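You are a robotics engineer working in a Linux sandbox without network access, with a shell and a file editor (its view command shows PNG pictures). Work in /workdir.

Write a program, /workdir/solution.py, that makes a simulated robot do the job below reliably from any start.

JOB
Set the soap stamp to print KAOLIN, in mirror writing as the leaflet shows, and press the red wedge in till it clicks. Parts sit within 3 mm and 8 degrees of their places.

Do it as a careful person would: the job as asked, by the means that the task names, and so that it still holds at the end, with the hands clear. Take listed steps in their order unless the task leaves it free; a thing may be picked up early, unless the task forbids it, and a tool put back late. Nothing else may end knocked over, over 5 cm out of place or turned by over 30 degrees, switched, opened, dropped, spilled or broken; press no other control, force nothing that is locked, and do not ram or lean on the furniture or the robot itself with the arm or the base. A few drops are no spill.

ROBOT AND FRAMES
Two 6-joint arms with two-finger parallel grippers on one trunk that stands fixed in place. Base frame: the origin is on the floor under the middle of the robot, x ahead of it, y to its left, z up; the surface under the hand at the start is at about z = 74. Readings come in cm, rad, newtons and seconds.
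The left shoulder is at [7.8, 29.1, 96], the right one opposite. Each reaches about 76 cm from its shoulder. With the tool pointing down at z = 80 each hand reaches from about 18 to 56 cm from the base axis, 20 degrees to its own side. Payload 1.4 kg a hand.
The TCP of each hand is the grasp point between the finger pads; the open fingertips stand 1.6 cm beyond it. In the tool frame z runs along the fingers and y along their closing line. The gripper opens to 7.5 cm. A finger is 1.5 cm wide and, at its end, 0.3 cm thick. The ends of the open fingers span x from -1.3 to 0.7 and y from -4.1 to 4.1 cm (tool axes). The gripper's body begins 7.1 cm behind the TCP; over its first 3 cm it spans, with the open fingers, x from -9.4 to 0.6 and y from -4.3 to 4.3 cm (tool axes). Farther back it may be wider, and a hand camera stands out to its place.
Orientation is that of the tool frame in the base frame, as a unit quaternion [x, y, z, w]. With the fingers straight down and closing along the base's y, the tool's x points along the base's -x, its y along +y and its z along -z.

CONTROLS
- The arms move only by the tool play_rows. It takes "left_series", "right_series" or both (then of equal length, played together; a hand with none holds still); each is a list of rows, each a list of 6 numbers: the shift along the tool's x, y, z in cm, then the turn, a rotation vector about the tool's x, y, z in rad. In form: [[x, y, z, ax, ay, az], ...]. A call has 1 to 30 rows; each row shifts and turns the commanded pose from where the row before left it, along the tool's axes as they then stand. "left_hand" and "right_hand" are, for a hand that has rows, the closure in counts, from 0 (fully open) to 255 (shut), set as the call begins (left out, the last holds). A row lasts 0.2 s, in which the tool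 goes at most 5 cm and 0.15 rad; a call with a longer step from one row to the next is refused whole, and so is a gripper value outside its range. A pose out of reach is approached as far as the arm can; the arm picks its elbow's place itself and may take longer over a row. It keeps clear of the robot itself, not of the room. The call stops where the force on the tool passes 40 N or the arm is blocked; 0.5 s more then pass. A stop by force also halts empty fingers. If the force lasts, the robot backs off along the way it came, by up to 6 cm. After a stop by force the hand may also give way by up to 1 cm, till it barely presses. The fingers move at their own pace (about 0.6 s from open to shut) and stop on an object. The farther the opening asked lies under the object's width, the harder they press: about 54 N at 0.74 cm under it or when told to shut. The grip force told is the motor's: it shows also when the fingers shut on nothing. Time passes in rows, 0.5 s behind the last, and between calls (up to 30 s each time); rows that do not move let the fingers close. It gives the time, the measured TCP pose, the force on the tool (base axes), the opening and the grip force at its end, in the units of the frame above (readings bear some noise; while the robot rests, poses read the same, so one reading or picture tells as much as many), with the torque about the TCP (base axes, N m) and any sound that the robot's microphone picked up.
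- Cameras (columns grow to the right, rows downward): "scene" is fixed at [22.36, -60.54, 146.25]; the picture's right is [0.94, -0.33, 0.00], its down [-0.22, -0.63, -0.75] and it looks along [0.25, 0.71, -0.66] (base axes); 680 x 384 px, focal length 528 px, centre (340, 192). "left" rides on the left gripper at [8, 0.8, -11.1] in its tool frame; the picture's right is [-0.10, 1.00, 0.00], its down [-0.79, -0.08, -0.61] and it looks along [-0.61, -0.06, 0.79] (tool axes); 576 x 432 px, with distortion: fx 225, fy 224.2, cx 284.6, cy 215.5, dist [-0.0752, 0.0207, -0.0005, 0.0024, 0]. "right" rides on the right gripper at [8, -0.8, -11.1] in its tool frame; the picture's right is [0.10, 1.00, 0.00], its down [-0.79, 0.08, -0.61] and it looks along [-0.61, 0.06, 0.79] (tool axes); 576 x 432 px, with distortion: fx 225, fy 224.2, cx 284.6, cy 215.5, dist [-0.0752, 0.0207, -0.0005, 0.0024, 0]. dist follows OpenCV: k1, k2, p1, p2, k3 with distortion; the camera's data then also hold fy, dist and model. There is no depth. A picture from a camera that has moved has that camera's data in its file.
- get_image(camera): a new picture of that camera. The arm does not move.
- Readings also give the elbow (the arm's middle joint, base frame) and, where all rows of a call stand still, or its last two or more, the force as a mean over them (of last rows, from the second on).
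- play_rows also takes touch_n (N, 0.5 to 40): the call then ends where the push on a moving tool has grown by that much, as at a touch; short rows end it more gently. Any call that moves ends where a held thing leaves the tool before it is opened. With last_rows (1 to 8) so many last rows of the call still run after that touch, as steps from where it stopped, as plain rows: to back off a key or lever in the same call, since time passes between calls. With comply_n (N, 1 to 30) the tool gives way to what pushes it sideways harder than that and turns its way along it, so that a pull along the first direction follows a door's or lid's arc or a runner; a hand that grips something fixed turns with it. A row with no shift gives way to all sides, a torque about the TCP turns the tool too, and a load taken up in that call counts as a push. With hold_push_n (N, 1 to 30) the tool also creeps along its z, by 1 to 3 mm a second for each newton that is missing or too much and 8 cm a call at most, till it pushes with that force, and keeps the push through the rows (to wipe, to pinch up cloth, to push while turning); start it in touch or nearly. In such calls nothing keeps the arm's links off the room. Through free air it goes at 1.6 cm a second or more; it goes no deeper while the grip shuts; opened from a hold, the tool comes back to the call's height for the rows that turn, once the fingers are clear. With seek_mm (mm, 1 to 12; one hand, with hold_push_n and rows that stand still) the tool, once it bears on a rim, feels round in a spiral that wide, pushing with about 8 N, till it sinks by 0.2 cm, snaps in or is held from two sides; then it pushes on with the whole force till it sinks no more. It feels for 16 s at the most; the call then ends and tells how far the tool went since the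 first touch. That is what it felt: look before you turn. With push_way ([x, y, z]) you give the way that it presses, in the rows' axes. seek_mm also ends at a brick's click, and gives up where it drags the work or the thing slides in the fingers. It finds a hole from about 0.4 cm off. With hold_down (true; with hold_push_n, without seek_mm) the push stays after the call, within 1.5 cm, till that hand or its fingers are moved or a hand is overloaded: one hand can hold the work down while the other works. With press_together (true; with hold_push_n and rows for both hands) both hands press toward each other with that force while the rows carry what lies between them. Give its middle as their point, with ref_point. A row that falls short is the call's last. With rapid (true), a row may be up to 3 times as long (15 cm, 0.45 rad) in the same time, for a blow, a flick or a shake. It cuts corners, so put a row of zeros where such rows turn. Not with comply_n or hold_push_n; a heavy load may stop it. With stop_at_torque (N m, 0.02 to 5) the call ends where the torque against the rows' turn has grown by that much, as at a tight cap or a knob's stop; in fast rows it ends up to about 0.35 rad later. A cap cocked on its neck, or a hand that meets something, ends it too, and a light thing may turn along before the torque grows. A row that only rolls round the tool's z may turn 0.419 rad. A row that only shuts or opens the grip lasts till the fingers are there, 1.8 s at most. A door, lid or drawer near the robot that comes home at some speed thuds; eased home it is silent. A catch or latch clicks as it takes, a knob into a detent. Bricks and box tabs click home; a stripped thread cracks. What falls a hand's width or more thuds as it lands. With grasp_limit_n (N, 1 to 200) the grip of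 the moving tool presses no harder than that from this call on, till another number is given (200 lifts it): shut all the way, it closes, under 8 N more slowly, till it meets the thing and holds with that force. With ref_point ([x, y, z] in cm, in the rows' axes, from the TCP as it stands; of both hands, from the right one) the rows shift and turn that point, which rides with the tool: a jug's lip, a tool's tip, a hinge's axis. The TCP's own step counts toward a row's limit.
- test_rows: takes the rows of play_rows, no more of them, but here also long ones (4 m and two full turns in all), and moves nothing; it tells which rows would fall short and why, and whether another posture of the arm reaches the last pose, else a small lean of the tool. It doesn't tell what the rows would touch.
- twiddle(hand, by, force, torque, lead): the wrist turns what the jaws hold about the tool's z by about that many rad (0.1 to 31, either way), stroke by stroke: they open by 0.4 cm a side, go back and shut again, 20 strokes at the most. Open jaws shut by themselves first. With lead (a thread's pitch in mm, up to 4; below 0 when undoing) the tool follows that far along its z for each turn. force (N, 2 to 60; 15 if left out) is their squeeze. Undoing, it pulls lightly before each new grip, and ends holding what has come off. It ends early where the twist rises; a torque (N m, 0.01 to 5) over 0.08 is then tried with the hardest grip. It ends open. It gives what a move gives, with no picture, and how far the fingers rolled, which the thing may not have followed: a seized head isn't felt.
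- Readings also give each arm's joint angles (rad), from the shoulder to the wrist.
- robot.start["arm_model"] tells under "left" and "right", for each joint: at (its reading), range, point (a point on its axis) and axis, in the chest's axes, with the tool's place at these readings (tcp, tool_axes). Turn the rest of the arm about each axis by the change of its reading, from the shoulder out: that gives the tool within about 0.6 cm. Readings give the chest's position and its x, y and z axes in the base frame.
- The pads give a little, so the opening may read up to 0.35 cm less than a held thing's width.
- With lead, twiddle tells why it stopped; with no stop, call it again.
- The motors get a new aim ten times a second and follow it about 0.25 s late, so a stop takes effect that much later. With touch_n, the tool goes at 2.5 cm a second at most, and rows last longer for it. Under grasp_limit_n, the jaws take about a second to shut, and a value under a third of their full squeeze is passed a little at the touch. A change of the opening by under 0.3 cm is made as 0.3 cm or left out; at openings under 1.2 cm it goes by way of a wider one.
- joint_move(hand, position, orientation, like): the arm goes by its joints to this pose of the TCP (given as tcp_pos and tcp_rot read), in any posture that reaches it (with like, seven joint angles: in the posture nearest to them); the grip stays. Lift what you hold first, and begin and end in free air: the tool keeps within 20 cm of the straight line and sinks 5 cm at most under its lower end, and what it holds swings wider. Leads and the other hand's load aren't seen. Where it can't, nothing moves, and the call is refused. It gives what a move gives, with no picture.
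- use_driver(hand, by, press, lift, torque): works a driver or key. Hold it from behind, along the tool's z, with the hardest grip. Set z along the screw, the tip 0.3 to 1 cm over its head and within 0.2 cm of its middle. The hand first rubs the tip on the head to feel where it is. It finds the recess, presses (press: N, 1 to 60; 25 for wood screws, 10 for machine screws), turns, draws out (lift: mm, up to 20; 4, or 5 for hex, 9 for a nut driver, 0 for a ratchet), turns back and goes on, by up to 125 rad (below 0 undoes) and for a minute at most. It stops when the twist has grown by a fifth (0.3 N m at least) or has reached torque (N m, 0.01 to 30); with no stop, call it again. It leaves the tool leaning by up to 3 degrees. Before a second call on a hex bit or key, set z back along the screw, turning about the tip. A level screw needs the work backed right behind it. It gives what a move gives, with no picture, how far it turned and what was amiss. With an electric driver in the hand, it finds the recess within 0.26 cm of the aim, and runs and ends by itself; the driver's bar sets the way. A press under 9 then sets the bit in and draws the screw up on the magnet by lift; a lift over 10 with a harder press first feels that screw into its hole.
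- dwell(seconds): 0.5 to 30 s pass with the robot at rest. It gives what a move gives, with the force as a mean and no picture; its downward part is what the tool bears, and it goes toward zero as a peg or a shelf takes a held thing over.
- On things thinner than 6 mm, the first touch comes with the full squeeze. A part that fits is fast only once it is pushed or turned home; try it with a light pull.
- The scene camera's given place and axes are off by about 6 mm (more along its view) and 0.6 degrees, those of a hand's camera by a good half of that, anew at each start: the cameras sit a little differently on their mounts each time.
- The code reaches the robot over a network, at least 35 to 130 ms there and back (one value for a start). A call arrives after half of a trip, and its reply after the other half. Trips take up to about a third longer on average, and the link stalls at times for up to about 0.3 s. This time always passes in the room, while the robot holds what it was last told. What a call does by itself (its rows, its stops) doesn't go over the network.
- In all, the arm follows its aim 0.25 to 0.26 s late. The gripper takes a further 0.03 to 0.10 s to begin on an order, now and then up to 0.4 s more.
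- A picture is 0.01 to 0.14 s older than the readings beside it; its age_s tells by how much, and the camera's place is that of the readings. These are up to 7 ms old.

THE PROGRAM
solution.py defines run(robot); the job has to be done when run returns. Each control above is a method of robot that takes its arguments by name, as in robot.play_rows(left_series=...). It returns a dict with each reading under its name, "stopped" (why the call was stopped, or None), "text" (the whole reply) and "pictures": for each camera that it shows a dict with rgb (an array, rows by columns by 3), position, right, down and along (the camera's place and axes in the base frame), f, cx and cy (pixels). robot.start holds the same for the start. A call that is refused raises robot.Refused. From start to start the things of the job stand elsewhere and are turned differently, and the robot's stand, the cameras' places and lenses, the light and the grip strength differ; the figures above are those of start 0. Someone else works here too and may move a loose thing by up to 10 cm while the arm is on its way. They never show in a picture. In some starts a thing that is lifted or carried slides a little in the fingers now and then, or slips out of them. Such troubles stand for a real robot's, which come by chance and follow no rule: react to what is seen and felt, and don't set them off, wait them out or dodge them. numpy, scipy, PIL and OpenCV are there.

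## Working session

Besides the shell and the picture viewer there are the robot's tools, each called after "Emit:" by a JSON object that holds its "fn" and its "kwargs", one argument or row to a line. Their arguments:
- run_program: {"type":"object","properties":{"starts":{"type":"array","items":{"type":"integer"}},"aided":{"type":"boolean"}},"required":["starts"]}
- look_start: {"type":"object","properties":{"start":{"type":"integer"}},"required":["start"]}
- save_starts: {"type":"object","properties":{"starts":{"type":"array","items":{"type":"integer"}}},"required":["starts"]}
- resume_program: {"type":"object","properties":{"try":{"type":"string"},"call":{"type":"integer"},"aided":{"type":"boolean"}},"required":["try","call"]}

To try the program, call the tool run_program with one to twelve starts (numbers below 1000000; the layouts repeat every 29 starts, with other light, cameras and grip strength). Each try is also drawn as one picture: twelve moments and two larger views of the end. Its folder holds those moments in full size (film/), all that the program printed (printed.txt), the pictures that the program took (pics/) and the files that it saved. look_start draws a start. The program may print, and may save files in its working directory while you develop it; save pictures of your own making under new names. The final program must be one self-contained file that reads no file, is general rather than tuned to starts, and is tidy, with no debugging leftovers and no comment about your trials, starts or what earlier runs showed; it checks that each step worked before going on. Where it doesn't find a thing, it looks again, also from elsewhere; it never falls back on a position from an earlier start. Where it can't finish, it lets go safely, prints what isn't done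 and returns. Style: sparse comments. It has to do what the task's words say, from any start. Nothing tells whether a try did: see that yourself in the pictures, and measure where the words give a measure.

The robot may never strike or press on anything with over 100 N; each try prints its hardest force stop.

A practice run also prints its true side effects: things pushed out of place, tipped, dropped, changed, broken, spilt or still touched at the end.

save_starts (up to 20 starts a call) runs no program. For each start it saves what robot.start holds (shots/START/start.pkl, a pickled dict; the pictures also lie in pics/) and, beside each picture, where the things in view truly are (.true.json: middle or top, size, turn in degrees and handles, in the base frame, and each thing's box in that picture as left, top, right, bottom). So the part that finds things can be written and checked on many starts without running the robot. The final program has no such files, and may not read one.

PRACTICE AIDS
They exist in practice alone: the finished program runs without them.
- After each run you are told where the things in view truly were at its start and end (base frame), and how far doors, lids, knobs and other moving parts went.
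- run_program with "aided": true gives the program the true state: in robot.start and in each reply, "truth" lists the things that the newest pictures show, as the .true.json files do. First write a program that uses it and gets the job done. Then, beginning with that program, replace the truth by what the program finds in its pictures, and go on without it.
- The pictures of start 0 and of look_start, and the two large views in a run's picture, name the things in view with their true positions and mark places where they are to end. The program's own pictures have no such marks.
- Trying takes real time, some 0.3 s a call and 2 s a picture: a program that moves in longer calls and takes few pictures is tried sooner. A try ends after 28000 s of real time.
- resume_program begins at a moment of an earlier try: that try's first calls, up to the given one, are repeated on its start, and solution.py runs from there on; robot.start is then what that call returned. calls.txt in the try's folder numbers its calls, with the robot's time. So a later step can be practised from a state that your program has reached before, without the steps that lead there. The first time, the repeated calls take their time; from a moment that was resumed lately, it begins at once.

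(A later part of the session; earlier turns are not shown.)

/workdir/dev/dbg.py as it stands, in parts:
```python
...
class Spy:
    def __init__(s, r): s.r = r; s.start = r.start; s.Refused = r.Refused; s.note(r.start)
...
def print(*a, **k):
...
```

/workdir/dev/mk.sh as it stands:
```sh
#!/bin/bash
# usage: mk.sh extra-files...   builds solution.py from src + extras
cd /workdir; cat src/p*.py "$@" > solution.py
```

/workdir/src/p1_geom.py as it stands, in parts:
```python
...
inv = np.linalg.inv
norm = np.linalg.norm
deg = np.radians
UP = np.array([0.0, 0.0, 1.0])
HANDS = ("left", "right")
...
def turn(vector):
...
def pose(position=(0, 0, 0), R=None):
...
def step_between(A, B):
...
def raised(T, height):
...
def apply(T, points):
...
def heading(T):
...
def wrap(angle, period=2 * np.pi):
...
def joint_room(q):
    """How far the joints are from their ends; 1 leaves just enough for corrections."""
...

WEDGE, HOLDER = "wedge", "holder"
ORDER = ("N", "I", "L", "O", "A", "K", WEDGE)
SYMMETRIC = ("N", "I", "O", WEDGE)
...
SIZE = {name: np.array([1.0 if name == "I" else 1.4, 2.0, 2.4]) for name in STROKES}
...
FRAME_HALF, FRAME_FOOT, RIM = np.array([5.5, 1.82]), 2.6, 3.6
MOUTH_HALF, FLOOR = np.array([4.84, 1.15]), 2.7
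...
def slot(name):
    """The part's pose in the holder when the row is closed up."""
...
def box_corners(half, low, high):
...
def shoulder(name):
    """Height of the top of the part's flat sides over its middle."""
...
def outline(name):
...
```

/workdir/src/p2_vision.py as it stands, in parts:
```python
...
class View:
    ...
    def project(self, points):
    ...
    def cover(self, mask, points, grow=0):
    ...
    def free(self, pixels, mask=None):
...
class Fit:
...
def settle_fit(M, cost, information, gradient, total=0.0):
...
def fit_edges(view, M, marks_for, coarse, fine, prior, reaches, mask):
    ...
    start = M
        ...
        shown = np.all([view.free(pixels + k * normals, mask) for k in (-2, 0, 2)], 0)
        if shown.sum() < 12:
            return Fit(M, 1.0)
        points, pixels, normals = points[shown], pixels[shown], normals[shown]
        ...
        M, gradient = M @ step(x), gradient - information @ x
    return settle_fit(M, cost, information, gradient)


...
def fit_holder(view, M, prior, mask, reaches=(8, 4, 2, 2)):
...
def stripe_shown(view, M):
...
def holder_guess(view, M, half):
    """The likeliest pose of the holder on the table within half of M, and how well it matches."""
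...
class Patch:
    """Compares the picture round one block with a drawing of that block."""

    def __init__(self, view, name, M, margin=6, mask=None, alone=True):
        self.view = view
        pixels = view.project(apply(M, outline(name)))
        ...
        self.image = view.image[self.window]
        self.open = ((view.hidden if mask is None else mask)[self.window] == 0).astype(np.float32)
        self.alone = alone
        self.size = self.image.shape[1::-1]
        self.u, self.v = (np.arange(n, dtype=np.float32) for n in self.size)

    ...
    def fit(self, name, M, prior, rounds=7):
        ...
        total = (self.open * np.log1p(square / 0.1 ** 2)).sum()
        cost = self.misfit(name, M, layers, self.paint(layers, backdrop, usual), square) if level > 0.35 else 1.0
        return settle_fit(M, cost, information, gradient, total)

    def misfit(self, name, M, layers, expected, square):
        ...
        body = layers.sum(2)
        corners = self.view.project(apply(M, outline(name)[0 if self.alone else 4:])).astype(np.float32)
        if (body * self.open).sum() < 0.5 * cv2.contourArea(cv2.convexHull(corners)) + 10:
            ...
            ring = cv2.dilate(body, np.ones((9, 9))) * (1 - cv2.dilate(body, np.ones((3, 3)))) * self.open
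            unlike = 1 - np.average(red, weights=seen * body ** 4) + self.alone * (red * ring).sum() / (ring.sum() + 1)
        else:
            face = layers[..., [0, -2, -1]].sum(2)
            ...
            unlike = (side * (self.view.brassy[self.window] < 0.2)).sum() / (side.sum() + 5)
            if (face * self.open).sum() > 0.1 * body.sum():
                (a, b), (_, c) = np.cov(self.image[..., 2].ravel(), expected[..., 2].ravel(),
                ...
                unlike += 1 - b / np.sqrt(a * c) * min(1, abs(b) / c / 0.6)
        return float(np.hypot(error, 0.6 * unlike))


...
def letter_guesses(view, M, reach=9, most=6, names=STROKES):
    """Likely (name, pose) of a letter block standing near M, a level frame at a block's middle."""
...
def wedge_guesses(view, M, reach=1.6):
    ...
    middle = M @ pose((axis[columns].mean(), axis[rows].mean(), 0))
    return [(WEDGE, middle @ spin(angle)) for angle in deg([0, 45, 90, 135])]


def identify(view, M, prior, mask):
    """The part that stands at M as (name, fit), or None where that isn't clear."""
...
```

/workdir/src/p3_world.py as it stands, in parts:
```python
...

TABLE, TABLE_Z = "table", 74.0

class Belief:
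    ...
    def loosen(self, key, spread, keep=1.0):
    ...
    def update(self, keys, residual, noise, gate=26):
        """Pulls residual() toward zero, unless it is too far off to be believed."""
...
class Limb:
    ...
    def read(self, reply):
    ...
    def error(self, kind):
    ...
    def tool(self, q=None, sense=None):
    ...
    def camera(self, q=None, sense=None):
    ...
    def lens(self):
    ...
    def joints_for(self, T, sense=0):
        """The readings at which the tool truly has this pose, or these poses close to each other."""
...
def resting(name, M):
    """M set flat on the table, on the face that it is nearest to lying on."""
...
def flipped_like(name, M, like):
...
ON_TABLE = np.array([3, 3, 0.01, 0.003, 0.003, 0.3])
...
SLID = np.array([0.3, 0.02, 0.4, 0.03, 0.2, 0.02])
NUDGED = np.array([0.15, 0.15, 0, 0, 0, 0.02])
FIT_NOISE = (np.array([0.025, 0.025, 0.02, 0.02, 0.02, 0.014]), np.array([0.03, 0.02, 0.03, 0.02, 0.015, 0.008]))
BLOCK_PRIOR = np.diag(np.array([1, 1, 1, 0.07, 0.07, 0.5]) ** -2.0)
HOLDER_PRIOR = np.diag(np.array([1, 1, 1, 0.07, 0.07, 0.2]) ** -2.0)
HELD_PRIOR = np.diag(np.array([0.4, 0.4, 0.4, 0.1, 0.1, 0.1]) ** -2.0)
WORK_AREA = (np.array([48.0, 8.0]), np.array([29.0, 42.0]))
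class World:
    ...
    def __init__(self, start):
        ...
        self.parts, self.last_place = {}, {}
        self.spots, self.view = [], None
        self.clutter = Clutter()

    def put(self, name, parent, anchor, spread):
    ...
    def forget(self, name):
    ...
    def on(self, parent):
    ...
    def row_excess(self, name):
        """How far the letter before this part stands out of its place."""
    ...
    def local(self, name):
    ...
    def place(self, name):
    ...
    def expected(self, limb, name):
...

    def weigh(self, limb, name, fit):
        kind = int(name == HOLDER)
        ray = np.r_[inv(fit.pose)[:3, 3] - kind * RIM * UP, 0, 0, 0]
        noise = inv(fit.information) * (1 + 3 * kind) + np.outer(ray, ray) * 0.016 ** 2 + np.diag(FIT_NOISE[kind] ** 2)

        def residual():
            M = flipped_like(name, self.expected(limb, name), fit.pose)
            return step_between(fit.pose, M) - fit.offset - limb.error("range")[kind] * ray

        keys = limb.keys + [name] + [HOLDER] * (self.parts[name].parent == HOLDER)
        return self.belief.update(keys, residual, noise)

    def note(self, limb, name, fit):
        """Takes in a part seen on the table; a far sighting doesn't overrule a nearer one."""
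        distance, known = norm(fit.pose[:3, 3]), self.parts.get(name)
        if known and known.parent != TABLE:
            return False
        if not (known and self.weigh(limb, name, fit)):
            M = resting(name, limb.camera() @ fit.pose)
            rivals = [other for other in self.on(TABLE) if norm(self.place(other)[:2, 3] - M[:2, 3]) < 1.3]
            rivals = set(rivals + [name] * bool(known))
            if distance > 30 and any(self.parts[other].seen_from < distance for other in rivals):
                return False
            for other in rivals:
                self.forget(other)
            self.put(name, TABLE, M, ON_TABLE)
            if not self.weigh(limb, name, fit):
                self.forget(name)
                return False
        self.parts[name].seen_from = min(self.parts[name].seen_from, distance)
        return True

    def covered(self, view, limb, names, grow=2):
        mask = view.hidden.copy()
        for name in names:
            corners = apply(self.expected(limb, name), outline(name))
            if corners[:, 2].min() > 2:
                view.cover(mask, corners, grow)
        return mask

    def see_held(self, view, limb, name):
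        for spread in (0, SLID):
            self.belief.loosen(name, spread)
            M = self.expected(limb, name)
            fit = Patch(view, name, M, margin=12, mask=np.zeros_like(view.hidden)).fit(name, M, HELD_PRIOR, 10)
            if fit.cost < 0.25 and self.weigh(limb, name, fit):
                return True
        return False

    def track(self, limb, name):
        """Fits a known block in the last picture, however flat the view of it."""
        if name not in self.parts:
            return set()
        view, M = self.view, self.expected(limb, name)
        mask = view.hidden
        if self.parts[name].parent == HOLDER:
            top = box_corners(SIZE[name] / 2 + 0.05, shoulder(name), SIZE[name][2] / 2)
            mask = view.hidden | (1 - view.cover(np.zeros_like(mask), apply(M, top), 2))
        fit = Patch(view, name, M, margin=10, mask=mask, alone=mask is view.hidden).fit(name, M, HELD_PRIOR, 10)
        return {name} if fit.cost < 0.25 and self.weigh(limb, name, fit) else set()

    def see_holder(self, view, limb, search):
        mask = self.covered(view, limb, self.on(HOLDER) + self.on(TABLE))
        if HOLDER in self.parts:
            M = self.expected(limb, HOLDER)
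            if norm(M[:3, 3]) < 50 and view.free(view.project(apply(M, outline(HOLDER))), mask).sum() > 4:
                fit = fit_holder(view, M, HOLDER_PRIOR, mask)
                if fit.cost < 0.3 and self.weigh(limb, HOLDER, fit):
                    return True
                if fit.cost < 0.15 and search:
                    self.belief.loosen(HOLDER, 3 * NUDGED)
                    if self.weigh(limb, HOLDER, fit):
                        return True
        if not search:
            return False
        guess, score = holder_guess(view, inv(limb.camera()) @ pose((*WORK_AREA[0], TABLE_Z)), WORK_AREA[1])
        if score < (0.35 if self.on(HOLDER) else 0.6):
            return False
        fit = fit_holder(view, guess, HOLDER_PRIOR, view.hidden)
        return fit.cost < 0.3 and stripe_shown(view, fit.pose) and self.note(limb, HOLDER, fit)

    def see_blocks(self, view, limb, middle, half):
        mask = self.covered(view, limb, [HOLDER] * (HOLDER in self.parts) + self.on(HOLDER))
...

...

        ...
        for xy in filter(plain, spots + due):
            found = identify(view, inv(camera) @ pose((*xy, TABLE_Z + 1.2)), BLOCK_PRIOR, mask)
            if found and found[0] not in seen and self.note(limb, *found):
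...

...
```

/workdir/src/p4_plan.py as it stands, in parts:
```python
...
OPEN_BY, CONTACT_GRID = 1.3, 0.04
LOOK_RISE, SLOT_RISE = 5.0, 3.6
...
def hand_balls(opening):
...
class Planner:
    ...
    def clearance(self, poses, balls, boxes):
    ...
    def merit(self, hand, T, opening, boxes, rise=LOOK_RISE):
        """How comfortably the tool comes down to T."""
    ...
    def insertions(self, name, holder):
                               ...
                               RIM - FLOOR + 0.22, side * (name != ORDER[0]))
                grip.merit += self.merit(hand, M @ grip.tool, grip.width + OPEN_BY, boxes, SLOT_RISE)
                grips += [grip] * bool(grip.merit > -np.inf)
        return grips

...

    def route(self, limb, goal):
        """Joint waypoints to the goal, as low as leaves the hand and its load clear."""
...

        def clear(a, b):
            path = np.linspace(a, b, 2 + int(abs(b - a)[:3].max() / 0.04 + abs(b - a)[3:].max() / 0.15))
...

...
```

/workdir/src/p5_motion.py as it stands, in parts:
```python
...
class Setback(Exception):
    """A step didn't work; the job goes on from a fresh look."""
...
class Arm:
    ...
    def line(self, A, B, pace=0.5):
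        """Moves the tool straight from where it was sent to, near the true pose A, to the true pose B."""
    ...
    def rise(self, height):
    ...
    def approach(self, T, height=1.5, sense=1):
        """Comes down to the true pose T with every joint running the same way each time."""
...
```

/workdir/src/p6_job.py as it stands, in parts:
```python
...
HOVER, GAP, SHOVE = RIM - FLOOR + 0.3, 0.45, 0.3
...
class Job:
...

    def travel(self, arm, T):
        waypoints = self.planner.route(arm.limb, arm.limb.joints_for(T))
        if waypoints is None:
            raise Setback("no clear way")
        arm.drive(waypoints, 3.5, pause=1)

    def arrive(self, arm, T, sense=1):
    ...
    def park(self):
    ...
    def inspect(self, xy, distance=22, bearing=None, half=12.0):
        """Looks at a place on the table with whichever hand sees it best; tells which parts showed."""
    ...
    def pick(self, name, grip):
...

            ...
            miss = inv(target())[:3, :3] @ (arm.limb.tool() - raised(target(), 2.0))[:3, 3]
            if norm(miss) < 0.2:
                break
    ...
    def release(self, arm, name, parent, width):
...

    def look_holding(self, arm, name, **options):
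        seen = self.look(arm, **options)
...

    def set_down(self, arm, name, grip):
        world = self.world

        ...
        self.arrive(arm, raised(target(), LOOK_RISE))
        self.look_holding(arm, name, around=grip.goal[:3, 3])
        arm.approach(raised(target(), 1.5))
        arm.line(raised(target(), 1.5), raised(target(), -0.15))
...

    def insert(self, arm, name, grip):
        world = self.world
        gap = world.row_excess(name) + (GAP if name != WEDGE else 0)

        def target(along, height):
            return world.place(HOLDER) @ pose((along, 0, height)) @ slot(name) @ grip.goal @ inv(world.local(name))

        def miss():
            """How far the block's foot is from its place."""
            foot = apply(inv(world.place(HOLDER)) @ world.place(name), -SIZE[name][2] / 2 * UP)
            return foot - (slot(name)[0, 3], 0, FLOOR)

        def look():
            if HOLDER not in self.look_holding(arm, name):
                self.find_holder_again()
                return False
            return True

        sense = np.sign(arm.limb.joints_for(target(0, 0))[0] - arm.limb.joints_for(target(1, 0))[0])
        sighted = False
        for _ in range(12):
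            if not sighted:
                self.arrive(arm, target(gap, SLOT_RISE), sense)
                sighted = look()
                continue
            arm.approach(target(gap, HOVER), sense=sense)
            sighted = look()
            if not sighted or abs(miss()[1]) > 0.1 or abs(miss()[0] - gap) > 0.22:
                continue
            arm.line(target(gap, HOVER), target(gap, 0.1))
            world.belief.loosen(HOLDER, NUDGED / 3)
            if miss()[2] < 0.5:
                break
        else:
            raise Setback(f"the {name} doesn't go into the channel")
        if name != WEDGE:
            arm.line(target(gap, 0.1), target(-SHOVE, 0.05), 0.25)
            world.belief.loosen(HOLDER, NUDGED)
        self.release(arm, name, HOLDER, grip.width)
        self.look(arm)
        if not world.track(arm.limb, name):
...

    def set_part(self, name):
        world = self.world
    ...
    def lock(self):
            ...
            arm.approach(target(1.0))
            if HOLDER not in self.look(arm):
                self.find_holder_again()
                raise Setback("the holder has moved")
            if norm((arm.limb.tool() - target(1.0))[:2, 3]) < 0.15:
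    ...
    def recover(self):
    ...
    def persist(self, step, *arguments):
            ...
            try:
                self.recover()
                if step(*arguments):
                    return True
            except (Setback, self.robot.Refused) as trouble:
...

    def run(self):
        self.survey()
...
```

View /workdir/tmp/a.png

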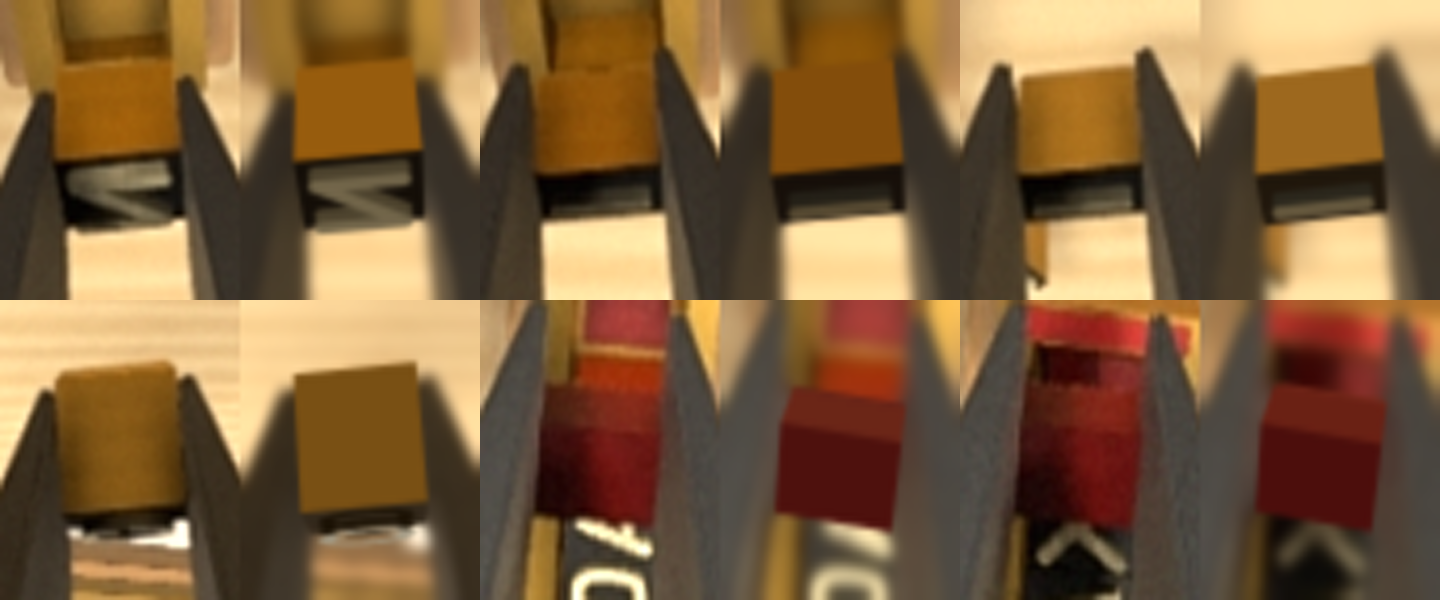

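```bash
cd /workdir; cat > dev/ed.py <<'E'
def sub(f,a,b,n=1):
    f='/workdir/src/'+[x for x in __import__('os').listdir('/workdir/src') if x.startswith(f)][0];s=open(f).read()
    assert s.count(a)>=1,('missing',f,a[:60]);assert n!=1 or s.count(a)==1,('many',a[:60]);open(f,'w').write(s.replace(a,b))
def between(f,a,b,new):
    f='/workdir/src/'+[x for x in __import__('os').listdir('/workdir/src') if x.startswith(f)][0];s=open(f).read()
    assert s.count(a)==1,('start',s.count(a),a);i=s.index(a);j=s.index(b,i+1) if b else len(s);open(f,'w').write(s[:i]+new+s[j:])
E
cat > tmp/e.py <<'E'
import sys;sys.path.insert(0,'dev')
from ed import *
sub('p1','WEDGE, HOLDER = "wedge", "holder"','WEDGE, HOLDER, TABLE, HAND = "wedge", "holder", "table", "hand"')
sub('p3','TABLE, TABLE_Z = "table", 74.0','TABLE_Z = 74.0')
# patch settings
sub('p2','def __init__(self, view, name, M, margin=6, mask=None, alone=True):\n        self.view = view','def __init__(self, view, name, M, margin, mask, setting=TABLE):\n        self.view, self.setting = view, setting')
sub('p2','''        self.open = ((view.hidden if mask is None else mask)[self.window] == 0).astype(np.float32)
        self.alone = alone
''','''        self.open = (mask[self.window] == 0).astype(np.float32)
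''')
sub('p2','if level > 0.35 else 1.0','if level > 0.25 else 1.0')
sub('p2','outline(name)[0 if self.alone else 4:]','outline(name)[4 * (self.setting == HOLDER):]')
sub('p2','''            unlike = 1 - np.average(red, weights=seen * body ** 4) + self.alone * (red * ring).sum() / (ring.sum() + 1)''',
'''            unlike = 1 - np.average(red, weights=seen * body ** 4)
            unlike += (self.setting == TABLE) * (red * ring).sum() / (ring.sum() + 1)''')
sub('p2','if (face * self.open).sum() > 0.1 * body.sum():','if self.setting != HAND and (face * self.open).sum() > 0.1 * body.sum():')
sub('p2','return float(np.hypot(error, 0.6 * unlike))','return float(np.hypot(error * (0.7 if self.setting == HAND else 1), 0.6 * unlike))')
sub('p2','deg([0, 45, 90, 135])]','deg(np.arange(0, 180, 30))]')
between('p2','def identify(',None,'''def identify(view, M, prior, mask, hints=()):
    """The part that stands at M as (name, fit), or None where that isn't clear."""
    guesses = wedge_guesses(view, M @ pose((0, 0, -0.15))) or letter_guesses(view, M)
    if not guesses or view.free(view.project(apply(guesses[0][1], outline(WEDGE))), mask).sum() < 7:
        return None
    patch = Patch(view, *guesses[0], 7, mask)
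    tried = []
    for name, guess in [*hints, *guesses]:
        tried.append((name, patch.fit(name, guess, prior, 5)))
        if len(tried) == 2 + len(hints) and name != WEDGE and min(fit.cost for _, fit in tried) > 0.4:
            return None
    tried.sort(key=lambda t: t[1].total)
    name, fit = tried[0]
    period = np.pi if name in SYMMETRIC else 2 * np.pi
    rivals = [f.total for n, f in tried if n != name or abs(wrap(heading(inv(fit.pose) @ f.pose), period)) > 0.4]
    if fit.cost > 0.2 or min(rivals, default=np.inf) < 1.06 * fit.total:
        return None
    return name, patch.fit(name, fit.pose, prior)
''')
sub('p2','''        if shown.sum() < 12:
            return Fit(M, 1.0)''','''        if shown.sum() < 12:
            return Fit(M, 1.0, total=shown.sum())''')
sub('p2','return settle_fit(M, cost, information, gradient)\n','return settle_fit(M, cost, information, gradient, shown.sum())\n')
sub('p3','FIT_NOISE = (np.array([0.025, 0.025, 0.02, 0.02, 0.02, 0.014]), np.array([0.03, 0.02, 0.03, 0.02, 0.015, 0.008]))',
'''# What a fit is off by, for a block in each setting and for the holder: share of its range, then its pose.
FIT_NOISE = {TABLE: (0.016, [0.025, 0.025, 0.02, 0.02, 0.02, 0.014]), HAND: (0.04, [0.03, 0.03, 0.03, 0.04, 0.04, 0.03]),
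             HOLDER: (0.04, [0.05, 0.05, 0.05, 0.08, 0.08, 0.03]), None: (0.016, [0.03, 0.02, 0.03, 0.02, 0.015, 0.008])}''')
between('p3','    def weigh(','    def covered(','''    def weigh(self, limb, name, fit):
        kind, parent = int(name == HOLDER), self.parts[name].parent
        ranging, spread = FIT_NOISE[None if kind else HAND if parent in HANDS else parent]
        ray = np.r_[inv(fit.pose)[:3, 3] - kind * RIM * UP, 0, 0, 0]
        noise = inv(fit.information) * (1 + 3 * kind) + np.outer(ray, ray) * ranging ** 2 + np.diag(spread) ** 2

        def residual():
            M = flipped_like(name, self.expected(limb, name), fit.pose)
            return step_between(fit.pose, M) - fit.offset - limb.error("range")[kind] * ray

        return self.belief.update(limb.keys + [name] + [HOLDER] * (parent == HOLDER), residual, noise)

    def weigh_moved(self, limb, name, fit, spread):
        """As weigh, but where the fit is too far off, the part may have moved by this much."""
        if self.weigh(limb, name, fit):
            return True
        self.belief.loosen(name, spread)
        return self.weigh(limb, name, fit)

    def note(self, limb, name, fit):
        """Takes in a part seen on the table; a far sighting doesn't overrule a nearer one."""
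        distance, known = norm(fit.pose[:3, 3]), self.parts.get(name)
        if known and known.parent != TABLE:
            return False
        M = resting(name, limb.camera() @ fit.pose)
        if not (known and self.weigh(limb, name, fit)):
            if known and np.all(abs(step_between(M, flipped_like(name, self.place(name), M))) < 8 * NUDGED + 0.1):
                return distance < 30 and self.weigh_moved(limb, name, fit, 3 * NUDGED)
            rivals = [other for other in self.on(TABLE) if norm(self.place(other)[:2, 3] - M[:2, 3]) < 1.3]
            rivals = set(rivals + [name] * bool(known))
            if distance > 30 and any(self.parts[other].seen_from < distance for other in rivals):
                return False
            for other in rivals - {name}:
                self.forget(other)
            self.put(name, TABLE, M, ON_TABLE)
            if not self.weigh(limb, name, fit):
                self.forget(name)
                return False
        self.parts[name].seen_from = min(self.parts[name].seen_from, distance)
        return True

''')
between('p3','    def see_held(','    def see_blocks(','''    def see_held(self, view, limb, name):
        self.belief.loosen(name, SLID / 10)
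        patch = Patch(view, name, self.expected(limb, name), 16, np.zeros_like(view.hidden), HAND)
        guesses = [inv(limb.lens()) @ pose((0, 0, sunk), turn([0, angle, 0])) @ self.local(name)
                   for sunk, angle in ((0, 0), (0.5, 0), (0, 0.3), (0, -0.3))]
        fits = [patch.fit(name, guess, HELD_PRIOR, 8) for guess in guesses]
        fit = min(fits, key=lambda fit: fit.total * (0.93 if fit is fits[0] else 1))
        return fit.cost < 0.22 and self.weigh_moved(limb, name, fit, SLID)

    def track(self, limb, name):
        """Fits a known block in the last picture, however flat the view of it."""
        if name not in self.parts:
            return set()
        view, M, parent = self.view, self.expected(limb, name), self.parts[name].parent
        mask = view.hidden
        if parent == HOLDER:
            top = box_corners(SIZE[name] / 2 + 0.05, shoulder(name), SIZE[name][2] / 2)
            mask = view.hidden | (1 - view.cover(np.zeros_like(mask), apply(M, top), 2))
        fit = Patch(view, name, M, 10, mask, parent).fit(name, M, HELD_PRIOR, 10)
        return {name} if fit.cost < 0.25 and self.weigh_moved(limb, name, fit, NUDGED) else set()

    def see_holder(self, view, limb, search):
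        mask = self.covered(view, limb, self.on(HOLDER) + self.on(TABLE))
        self.holder_due = False
        if HOLDER in self.parts and norm(self.expected(limb, HOLDER)[:3, 3]) < 50:
            M = self.expected(limb, HOLDER)
            if view.free(view.project(apply(M, outline(HOLDER)))).sum() > 1:
                fit = fit_holder(view, M, HOLDER_PRIOR, mask)
                self.holder_due = fit.total > 30
                if fit.cost < 0.3 and self.weigh(limb, HOLDER, fit):
                    return True
                if fit.cost < 0.15 and self.holder_due and norm(M[:3, 3]) < 30:
                    return self.weigh_moved(limb, HOLDER, fit, 3 * NUDGED)
        if not search:
            return False
        guess, score = holder_guess(view, inv(limb.camera()) @ pose((*WORK_AREA[0], TABLE_Z)), WORK_AREA[1])
        if score < (0.35 if self.on(HOLDER) else 0.6):
            return False
        fit = fit_holder(view, guess, HOLDER_PRIOR, view.hidden)
        return fit.cost < 0.3 and stripe_shown(view, fit.pose) and self.note(limb, HOLDER, fit)

''')
sub('p3','''            found = identify(view, inv(camera) @ pose((*xy, TABLE_Z + 1.2)), BLOCK_PRIOR, mask)''',
'''            hints = [(name, self.expected(limb, name)) for name in self.on(TABLE) if norm(self.place(name)[:2, 3] - xy) < 1.5]
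            found = identify(view, inv(camera) @ pose((*xy, TABLE_Z + 1.2)), BLOCK_PRIOR, mask, hints)''')
sub('p3','self.spots, self.view = [], None','self.spots, self.view, self.holder_due = [], None, False')
sub('p4','''                grip.merit += self.merit(hand, M @ grip.tool, grip.width + OPEN_BY, boxes, SLOT_RISE)
''','''                grip.merit += self.merit(hand, M @ grip.tool, grip.width + OPEN_BY, boxes, SLOT_RISE)
                grip.merit += 0.12 * side * slot(name)[0, 3]
''')
between('p4','    def route(','        def clear(a, b)','''    def hand_and_load(self, limb):
        loads = [np.c_[apply(self.world.local(name), outline(name)), np.full(8, 0.3)] for name in self.world.on(limb.hand)]
        return np.vstack([hand_balls(round(limb.opening, 1)), *loads])

    def hemmed_in(self, limb):
        """Whether the hand had better go straight up before it goes anywhere else."""
        balls, boxes = self.hand_and_load(limb), self.boxes(limb.hand)
        here, above = (self.clearance(raised(limb.tool(), height)[None], balls, boxes) for height in (0, 3))
        return here < 0.8 and above > here + 0.2 and joint_room(limb.joints_for(raised(limb.tool(), 3))) > 0.3

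    def route(self, limb, goal):
        """Joint waypoints to the goal, as low as leaves the hand and its load clear."""
        balls, boxes = self.hand_and_load(limb), self.boxes(limb.hand)

''')
sub('p6','''    def travel(self, arm, T):
''','''    def travel(self, arm, T):
        if self.planner.hemmed_in(arm.limb):
            arm.rise(3)
''')
sub('p6','if norm(miss) < 0.2:','if np.all(abs(miss) < (0.17, 0.3, 0.2)):')
sub('p6','''        self.look_holding(arm, name, around=grip.goal[:3, 3])
''','''        self.look(arm, grip.goal[:3, 3])
''')
between('p6','    def look_holding(','    def set_down(','')
between('p6','    def insert(','    def set_part(','''    def insert(self, arm, name, grip):
        world = self.world
        gap = min(world.row_excess(name) + 0.2, 0.35) if name == WEDGE else world.row_excess(name) + GAP
        landing = 0 if name == WEDGE else gap
        asides = [0, 0, 0.2, -0.2]

        def target(along, height):
            return world.place(HOLDER) @ pose((along, asides[0], height)) @ slot(name) @ grip.goal @ inv(world.local(name))

        def miss():
            """How far the block's foot is from its place."""
            foot = apply(inv(world.place(HOLDER)) @ world.place(name), -SIZE[name][2] / 2 * UP)
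            return foot - (slot(name)[0, 3], asides[0], FLOOR)

        def look():
            seen = self.look(arm)
            if name not in seen:
                raise Setback(f"the {name} doesn't sit right in the fingers")
            return HOLDER in seen

        sense = np.sign(arm.limb.joints_for(target(0, 0))[0] - arm.limb.joints_for(target(1, 0))[0])
        self.arrive(arm, target(gap, SLOT_RISE), sense)
        if not look():
            self.find_holder_again()
            self.arrive(arm, target(gap, SLOT_RISE), sense)
            look()
        for _ in range(12):
            arm.approach(target(gap, HOVER), sense=sense)
            if not look() and world.holder_due:
                self.find_holder_again()
                self.arrive(arm, target(gap, SLOT_RISE), sense)
            elif abs(miss()[1]) < 0.1 and abs(miss()[0] - gap) < 0.2:
                arm.line(target(gap, HOVER), target(landing, 0.1))
                world.belief.loosen(HOLDER, NUDGED / 3)
                if miss()[2] < 0.55:
                    break
                asides.append(asides.pop(0))
        else:
            raise Setback(f"the {name} doesn't go into the channel")
        if name != WEDGE:
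            arm.line(target(gap, 0.1), target(-SHOVE, 0.05), 0.25)
            world.belief.loosen(HOLDER, NUDGED)
        self.release(arm, name, HOLDER, grip.width)
        self.look(arm)
        if not world.track(arm.limb, name):
            print("not seen in holder", name)

    def find_holder_again(self):
        """Looks at the holder from above; any plan is void if it has moved."""
        before = self.world.place(HOLDER)
        if HOLDER not in self.inspect(before[:2, 3], 28):
            self.world.forget(HOLDER)
            raise Setback("the holder isn't where it was")
        moved = step_between(before, self.world.place(HOLDER))
        if norm(moved[:3]) > 1.5 or norm(moved[3:]) > 0.2:
            raise Setback("the holder has moved")

''')
sub('p6','''            if HOLDER not in self.look(arm):
                self.find_holder_again()
                raise Setback("the holder has moved")''','''            if HOLDER not in self.look(arm) and world.holder_due:
                self.find_holder_again()
                raise Setback("the holder didn't show under the fingers")''')
sub('p6','''        self.recover()
        self.park()
''','''        self.persist(self.withdraw)
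''')
sub('p6','''    def run(self):''','''    def withdraw(self):
        self.park()
        return True

    def run(self):''')
E
python3 tmp/e.py && dev/mk.sh dev/dbg.py && python3 dev/rp.py 018 | grep -v chi
```

```text
0 ['N', 'T', 'holder']
1 ['K', 'holder']
2 ['A', 'I', 'T', 'holder']
3 ['A', 'I', 'K', 'L', 'N', 'T', 'holder', 'wedge']
4 ['E', 'L', 'O', 'wedge']
5 ['A', 'L', 'N', 'O', 'T']
6 ['I', 'K', 'L', 'holder']
7 ['I', 'K', 'L', 'holder', 'wedge']
8 ['A', 'E', 'L', 'N', 'O', 'T', 'wedge']
9 ['E', 'I', 'L', 'wedge']
```

Emit:
{"fn": "run_program", "kwargs": {
  "starts": [0,1,2,3],
  "aided": true
}}

```text
start 0: the program ran to its end; ended at 1361 s after 558 calls; force stops 0; side effects: none; picture: runs/020_start0/film.png
truly, at the start (base frame, cm): stamp holder middle [28.2, 5.8, 75.8], turned -178.0 degrees; letter n block middle [47.7, 13.8, 75.2], turned -176.0 degrees; letter i block middle [42.6, -1.1, 75.2], turned 41.0 degrees; letter l block middle [48.8, -2.5, 75.2], turned -149.0 degrees; letter o block middle [61.5, 3.4, 75.2], turned -46.0 degrees; letter a block middle [48.0, 24.5, 75.2], turned 64.0 degrees; letter k block middle [38.5, -9.1, 75.2], turned -153.0 degrees; lock wedge middle [49.0, -11.5, 75.0], turned -163.0 degrees; letter t block middle [43.3, 15.0, 75.2], turned -90.0 degrees; letter e block middle [49.8, -8.0, 75.2], turned -90.0 degrees; battery pack middle [47.3, 33.0, 76.2], turned -90.0 degrees; mould tube middle [53.3, -26.0, 80.0], turned -90.0 degrees; kaolin dose jar middle [56.3, 31.5, 76.7], turned -90.0 degrees; clamp knob middle [47.3, 40.5, 75.0], turned -90.0 degrees; stand post middle [47.3, 47.5, 82.8], turned -90.0 degrees; silicone end plug middle [47.8, -35.0, 75.0], turned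 -90.0 degrees
truly, at the end (base frame, cm): stamp holder middle [28.2, 5.8, 75.8], turned -178.0 degrees; letter n block middle [32.3, 6.0, 77.9], turned -178.0 degrees; lock wedge middle [42.0, -6.6, 74.7], turned 176.0 degrees; stand post middle [47.3, 47.5, 82.8], turned -90.0 degrees; holder arm middle [55.3, 43.3, 74.7], turned -180.0 degrees; kaolin dose jar middle [56.3, 31.5, 76.7], turned -90.0 degrees; clamp knob middle [47.3, 40.5, 75.0], turned -90.0 degrees; battery pack middle [47.3, 33.0, 76.2], turned -90.0 degrees; splash lid middle [66.3, 43.0, 75.7], turned -90.0 degrees; oats dose jar middle [64.8, 31.5, 76.7], turned -90.0 degrees; blender stand base middle [56.8, 64.8, 75.4], turned -90.0 degrees; letter t block middle [43.3, 15.0, 75.2], turned -90.0 degrees; silicone end plug middle [47.8, -35.0, 75.0], turned -90.0 degrees; mould tube middle [53.3, -26.0, 80.0], turned -90.0 degrees; column mould base middle [54.8, -50.0, 82.5], turned -90.0 degrees; blender stand leaflet middle [84.1, 65.5, 87.3], turned -90.0 degrees
not seen in holder I
Trying again: no clear way
Trying again: no clear way
Trying again: no clear way
Trying again: the wedge isn't where it was
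Trying again: the wedge has moved
Trying again: the wedge isn't where it was
Trying again: the wedge isn't where it was
Trying again: the wedge isn't to be found
Trying again: the wedge isn't to be found
Trying again: no clear way
Trying again: no clear way
Trying again: no clear way
not set wedge
Trying again: no clear way
Trying again: no clear way
Trying again: no clear way
Trying again: no clear way
Trying again: no clear way
Trying again: no clear way
Trying again: no clear way
Trying again: no clear way
Trying again: no clear way
Trying again: no clear way
calls 558 pics 155 time 1361.4 cpu 67

start 1: the program ran to its end; ended at 110 s after 48 calls; force stops 0; side effects: st n is still touched; picture: runs/020_start1/film.png
truly, at the start (base frame, cm): stamp holder middle [32.2, 3.4, 75.8], turned 71.0 degrees; letter n block middle [61.9, -6.2, 75.2], turned 10.0 degrees; letter i block middle [57.3, 0.2, 75.2], turned -6.0 degrees; letter l block middle [48.5, -2.9, 75.2], turned 158.0 degrees; letter o block middle [51.3, -9.2, 75.2], turned 54.0 degrees; letter a block middle [53.5, 3.2, 75.2], turned 22.0 degrees; letter k block middle [45.0, 1.5, 75.2], turned 8.0 degrees; lock wedge middle [41.2, 24.7, 75.0], turned -41.0 degrees; letter t block middle [43.3, 10.0, 75.2], turned -90.0 degrees; battery pack middle [47.3, 28.0, 76.2], turned -90.0 degrees; letter e block middle [49.8, -13.0, 75.2], turned -90.0 degrees; mould tube middle [53.3, -31.0, 80.0], turned -90.0 degrees; kaolin dose jar middle [56.3, 26.5, 76.7], turned -90.0 degrees; clamp knob middle [47.3, 35.5, 75.0], turned -90.0 degrees; stand post middle [47.3, 42.5, 82.8], turned -90.0 degrees; silicone end plug middle [47.8, -40.0, 75.0], turned -90.0 degrees
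truly, at the end (base frame, cm): stamp holder middle [32.2, 3.4, 75.8], turned 71.0 degrees; letter n block middle [31.1, 0.0, 78.7], turned 69.0 degrees; letter i block middle [57.3, 0.2, 75.2], turned -6.0 degrees; letter l block middle [48.5, -2.9, 75.2], turned 158.0 degrees; letter o block middle [51.3, -9.2, 75.2], turned 54.0 degrees; letter a block middle [53.5, 3.2, 75.2], turned 22.0 degrees; letter k block middle [45.0, 1.5, 75.2], turned 8.0 degrees; lock wedge middle [41.2, 24.7, 75.0], turned -41.0 degrees; letter t block middle [43.3, 10.0, 75.2], turned -90.0 degrees; letter e block middle [49.8, -13.0, 75.2], turned -90.0 degrees; stand post middle [47.3, 42.5, 82.8], turned -90.0 degrees; clamp knob middle [47.3, 35.5, 75.0], turned -90.0 degrees; battery pack middle [47.3, 28.0, 76.2], turned -90.0 degrees; holder arm middle [55.3, 38.3, 74.7], turned -180.0 degrees; mould tube middle [53.3, -31.0, 80.0], turned -90.0 degrees; kaolin dose jar middle [56.3, 26.5, 76.7], turned -90.0 degrees
Trying again: the N isn't where it was
Trying again: the right arm can't reach that far
Traceback (most recent call last):
  File "solution.py", line 1813, in run
    _run(Spy(robot))
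    ~~~~^^^^^^^^^^^^
  File "solution.py", line 1735, in run
    Job(robot).run()
    ~~~~~~~~~~~~~~^^
  File "solution.py", line 1726, in run
    if not self.persist(self.set_part, name):
           ~~~~~~~~~~~~^^^^^^^^^^^^^^^^^^^^^
  File "solution.py", line 1712, in persist
    self.recover()
    ~~~~~~~~~~~~^^
  File "solution.py", line 1705, in recover
    self.set_down(arm, name, grip)
    ~~~~~~~~~~~~~^^^^^^^^^^^^^^^^^
  File "solution.py", line 1585, in set_down
    self.arrive(arm, raised(target(), LOOK_RISE))
                            ~~~~~~^^
  File "solution.py", line 1583, in target
    return grip.goal @ inv(world.local(name))
           ^^^^^^^^^
AttributeError: 'NoneType' object has no attribute 'goal'

calls 48 pics 18 time 110.1 cpu 14

start 2: the program ran to its end; ended at 2217 s after 835 calls; force stops 0; side effects: none; picture: runs/020_start2/film.png
truly, at the start (base frame, cm): stamp holder middle [36.2, -4.4, 75.8], turned 89.0 degrees; letter n block middle [43.7, 2.6, 75.2], turned -163.0 degrees; letter i block middle [49.0, 10.4, 75.2], turned -178.0 degrees; letter l block middle [52.5, 6.7, 75.2], turned 159.0 degrees; letter o block middle [51.7, -15.3, 75.2], turned -46.0 degrees; letter a block middle [56.5, 10.1, 75.2], turned 170.0 degrees; letter k block middle [53.8, 2.4, 75.2], turned -110.0 degrees; lock wedge middle [61.5, 5.3, 75.0], turned 66.0 degrees; letter t block middle [43.3, 15.0, 75.2], turned -90.0 degrees; letter e block middle [49.8, -8.0, 75.2], turned -90.0 degrees; mould tube middle [53.3, -26.0, 80.0], turned -90.0 degrees; battery pack middle [47.3, 33.0, 76.2], turned -90.0 degrees; silicone end plug middle [47.8, -35.0, 75.0], turned -90.0 degrees; kaolin dose jar middle [56.3, 31.5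, 76.7], turned -90.0 degrees; clamp knob middle [47.3, 40.5, 75.0], turned -90.0 degrees; flower screen middle [56.8, -35.0, 75.1], turned -90.0 degrees
truly, at the end (base frame, cm): stamp holder middle [36.2, -4.4, 75.8], turned 89.0 degrees; letter n block middle [36.2, -8.5, 77.9], turned 90.0 degrees; letter i block middle [36.2, -7.2, 77.9], turned 90.0 degrees; letter l block middle [36.2, -6.0, 77.9], turned 90.0 degrees; letter o block middle [56.6, -5.9, 75.0], turned -43.0 degrees; letter a block middle [56.5, 10.1, 75.2], turned 170.0 degrees; letter k block middle [53.8, 2.4, 75.2], turned -110.0 degrees; lock wedge middle [61.5, 5.3, 75.0], turned 66.0 degrees; stand post middle [47.3, 47.5, 82.8], turned -90.0 degrees; clamp knob middle [47.3, 40.5, 75.0], turned -90.0 degrees; battery pack middle [47.3, 33.0, 76.2], turned -90.0 degrees; silicone end plug middle [47.8, -35.0, 75.0], turned -90.0 degrees; mould tube middle [53.3, -26.0, 80.0], turned -90.0 degrees; holder arm middle [55.3, 43.3, 74.7], turned 180.0 degrees; column mould base middle [54.8, -50.0, 82.5], turned -90.0 degrees; kaolin dose jar middle [56.3, 31.5, 76.7], turned -90.0 degrees
Trying again: the right arm stopped: stopped in row 9 (right hand): the held thing left the tool; the commanded pose is now the measured one
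Trying again: the O isn't to be found
Trying again: the O isn't to be found
Trying again: the O isn't to be found
Trying again: the O isn't to be found
Trying again: the O isn't to be found
Trying again: the O isn't to be found
Trying again: the O isn't to be found
Trying again: the O isn't to be found
not set O
calls 835 pics 246 time 2216.9 cpu 137

start 3: the program ran to its end; ended at 455 s after 220 calls; force stops 0; side effects: none; picture: runs/020_start3/film.png
truly, at the start (base frame, cm): stamp holder middle [41.3, 18.3, 75.8], turned 157.0 degrees; letter n block middle [36.3, 27.9, 75.2], turned -126.0 degrees; letter i block middle [52.1, 11.2, 75.2], turned -18.0 degrees; letter l block middle [53.4, 25.4, 75.2], turned 42.0 degrees; letter o block middle [63.3, 6.6, 75.2], turned -10.0 degrees; letter a block middle [53.0, 32.2, 75.2], turned -171.0 degrees; letter k block middle [59.1, 20.2, 75.2], turned 179.0 degrees; lock wedge middle [39.4, -0.1, 75.0], turned -9.0 degrees; letter t block middle [48.3, 30.0, 75.2], turned -90.0 degrees; mould tube middle [58.3, -11.0, 80.0], turned -90.0 degrees; silicone end plug middle [52.8, -20.0, 75.0], turned -90.0 degrees; letter e block middle [54.8, 7.0, 75.2], turned -90.0 degrees; battery pack middle [52.3, 48.0, 76.2], turned -90.0 degrees; kaolin dose jar middle [61.3, 46.5, 76.7], turned -90.0 degrees; clamp knob middle [52.3, 55.5, 75.0], turned -90.0 degrees; flower screen middle [61.8, -20.0, 75.1], turned -90.0 degrees
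truly, at the end (base frame, cm): stamp holder middle [41.3, 18.3, 75.8], turned 157.0 degrees; letter n block middle [45.0, 16.7, 77.9], turned 157.0 degrees; letter i block middle [43.9, 17.1, 77.9], turned -23.0 degrees; letter l block middle [42.8, 17.6, 77.9], turned 157.0 degrees; letter o block middle [41.6, 18.2, 77.9], turned -23.0 degrees; letter a block middle [40.3, 18.7, 77.9], turned 157.0 degrees; letter k block middle [39.0, 19.3, 77.9], turned 157.0 degrees; lock wedge middle [37.6, 19.9, 77.8], turned -23.0 degrees; letter t block middle [48.3, 30.0, 75.2], turned -90.0 degrees; kaolin dose jar middle [61.3, 46.5, 76.7], turned -90.0 degrees; column mould base middle [59.8, -35.0, 82.5], turned -90.0 degrees; silicone end plug middle [52.8, -20.0, 75.0], turned -90.0 degrees
Trying again: the N isn't where it was
not seen in holder I
calls 220 pics 62 time 454.9 cpu 22
```

```bash
cd /workdir; grep -n -B12 -A6 "left the tool" runs/020_start2/log.txt | cut -c1-200 | head -24; echo; grep -n -m1 -B16 -A12 "no clear way" runs/020_start0/log.txt | cut -c1-200; echo; tail -n +11 runs/020_start1/log.txt | cut -c1-200 | head -34
```

```text
85-  214   approach [-0.01  0.03  0.03] bias [-2 -4 -5 -6 -7 -5]
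86-  216   line [ 0.   0.  -1.7] err [0.01 0.05 0.14] F [0.1, -0.2, 1.7]
87-  219   line [0. 0. 5.] err [0.29 0.11 0.11] F [-0.9, -0.6, -1.7]
88-  219 PLAN O call 101 straight right tilt 30 merit 6.0 at [54.79 -8.71] q [0.51 1.15 0.9  0.93 0.52 1.26]
89-  229   approach [0.2 0.2 0. ] bias [-2 -6 -2  2 -4  0]
90-  229   pic 30 r EO  
91-  229   track O True 
92-  234   approach [-0.02  0.1   0.13] bias [-3 -1 -8  7 -3  0]
93-  234   pic 31 r   
94-  234   track O True 
95-  236   line [ 0.  0. -2.] err [-0.02  0.12  0.2 ] F [0.2, 0.2, 1.2]
96-  238   squeeze 1.91 19.4
97:  240   TEXT 110 play_rows ['stopped in row 9 (right hand): the held thing left the tool; the commanded pose is now the measured one']
98:  240 PRINT Trying again: the right arm stopped: stopped in row 9 (right hand): the held thing left the tool; the commanded pose is now the measured one
99-  245  inspect [54.96 -9.16] (30,)
100-  253   approach [-0.05 -0.04 -0.08] bias [ -2  -2 -10   6  -2   0]
101-  253   pic 32 r EKh h:0.00 
102-  253  inspect [56.46 -6.66] (20,)
103-  260   approach [-0.   -0.01  0.11] bias [-2  0 -9  5 -4 -4]
104-  260   pic 33 r EK  

134-  315   pic 40 l Ah A:0.12 h:0.04  grip [ 0.04 -0.01 -0.15] rel [0.5  0.04 1.29] [-0.  0. -0.] TRUE [0.6  0.04 1.2 ] yaw 0 tilt 1
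135-  317   line [-0.   0.  -1.1] err [-0.04  0.05 -0.05] F [0.1, -0.9, 2.2]
136-  319   line [ 0.7  0.  -0.1] err [-0.12  0.03  0.24] F [-2.9, 1.8, 0.4]
137-  323   line [0. 0. 5.] err [ 0.12 -0.1   0.6 ] F [0.4, -1.2, -1.6]
138-  323   pic 41 l h h:0.02 
139-  323   track A True A:0.11 [-0.15  0.01  0.01] TRUE [0.   0.06 0.  ] yaw 0 tilt 0
140-  323 PLAN K call 154 straight left tilt 0 merit 4.8 at [37.13 -9.51] q [-0.83  1.18  0.84  1.07  0.01 -1.33]
141-  332   approach [ 0.13 -0.04  0.42] bias [ -1 -12   4  -3  -5  -2]
142-  332   pic 42 l Kh h:0.00 
143-  332   track K True 
144-  335   approach [ 0.05 -0.06  0.11] bias [ 0 -7 -3  3 -3 -1]
145-  335   pic 43 l h h:0.05 
146-  335   track K True 
147-  337   line [ 0.  0. -2.] err [ 0.01 -0.02  0.07] F [0.0, -1.4, 0.9]
148-  339   squeeze 1.94 20.7
149-  342   line [0. 0. 5.] err [-0.14  0.27 -0.28] F [0.1, 0.2, -1.8]
150:  342 PRINT Trying again: no clear way
151-  354   approach [-0.03  0.01 -0.32] bias [ -1 -10  -8  10  -7  -2]
152-  354   pic 44 l Kh K:0.13 h:0.00  grip [-0.07 -0.06 -1.49] rel [-14.21  12.51   2.1 ] [   3.    1. -156.] TRUE [-14.27  12.41   1.9 ] yaw 25 tilt 1
153-  359   approach [-0.15  0.03  0.12] bias [ -1  -5 -15  13  -8  -1]
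154-  360   line [ 0.   0.  -1.7] err [-0.3   0.23  0.21] F [-1.2, 1.3, 4.1]
155-  364   line [0. 0. 5.] err [ 0.09 -0.07  0.44] F [-1.3, 0.3, -0.9]
156-  364 PLAN K call 171 straight left tilt 0 merit 5.5 at [40.62 -5.27] q [-0.89  1.02  1.15  0.92  0.01  1.76]
157-  369   approach [0.07 0.01 0.23] bias [ -1  -5 -10   8  -6   0]
158-  369   pic 45 l Kh h:0.00 
159-  369   track K True 
160-  373   approach [ 0.1  -0.    0.06] bias [-1 -6 -6  6 -6 -2]
161-  373   pic 46 l h h:0.03 
162-  373   track K True K:0.15

   50 PLAN N call 22 straight right tilt 44 merit 5.0 at [60.62 -6.18] q [0.43 1.02 1.31 0.06 0.15 0.15]
   60   approach [-0.22  0.04 -0.19] bias [-3  1 -7  2 -4 -4]
   60   pic 10 r   
   60   track N True 
   65   approach [-0.02  0.1  -0.06] bias [-4 -1 -4 -1 -5 -4]
   65   pic 11 r   
   65   track N False 
   65 PRINT Trying again: the N isn't where it was
   67   line [0. 0. 3.] err [-0.04  0.07 -0.3 ] F [0.0, -1.2, -1.3]
   67  inspect [61.43 -6.05] (30,)
   73   approach [-0.    0.04 -0.21] bias [-4 -4 -5  2 -6 -8]
   73   pic 12 r AILNO  
   73 PLAN N call 32 straight right tilt 44 merit 5.0 at [60.79 -6.2 ] q [0.43 1.03 1.29 0.06 0.15 0.15]
   82   approach [0.03 0.02 0.11] bias [-3 -2 -5  3 -1 -5]
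   82   pic 13 r   
   82   track N True 
   86   approach [-0.03  0.02  0.09] bias [-4  0 -9  6 -4 -4]
   86   pic 14 r   
   86   track N True N:0.22
   88   line [ 0.  0. -2.] err [-0.1  -0.02 -0.18] F [0.0, 0.8, 1.4]
   90   squeeze 1.93 19.9
   93   line [0. 0. 5.] err [-0.19 -0.07 -0.49] F [-0.7, -0.3, -3.0]
  100   approach [ 0.05 -0.52 -0.65] bias [  3 -12  -9  -1  -8  -5]
  100   pic 15 r Nh N:0.07 h:0.15  grip [ 0.19  0.12 -0.02] rel [ 0.07 -0.33  2.77] [ 0.  1. -0.] TRUE [ 0.08 -0.29  2.5 ] yaw -1 tilt 6
  105   approach [-0.13 -0.27 -0.26] bias [  4 -13 -12  -1  -9  -4]
  105   pic 16 r Nh N:0.11 h:0.02  grip [0.2  0.11 0.47] rel [0.19 0.03 0.94] [0. 1. 1.] TRUE [0.27 0.09 0.6 ] yaw -1 tilt 5
  110   approach [ 0.03 -0.09 -0.12] bias [  5 -15 -12   0  -8  -3]
  110   pic 17 r Nh N:0.08! N:0.08 h:0.02  grip [ 0.35  0.52 30.12] rel [ 0.57 -0.07  0.66] [ 1. 30.  0.] TRUE [ 0.43 -0.07  0.8 ] yaw -2 tilt 4
  110 PRINT Trying again: the right arm can't reach that far
  110 PRINT Traceback (most recent call last):
  File "solution.py", line 1813, in run
    _run(Spy(robot))
    ~~~~^^^^^^^^^^^^
  File "solution.py", line 1735, in run
```

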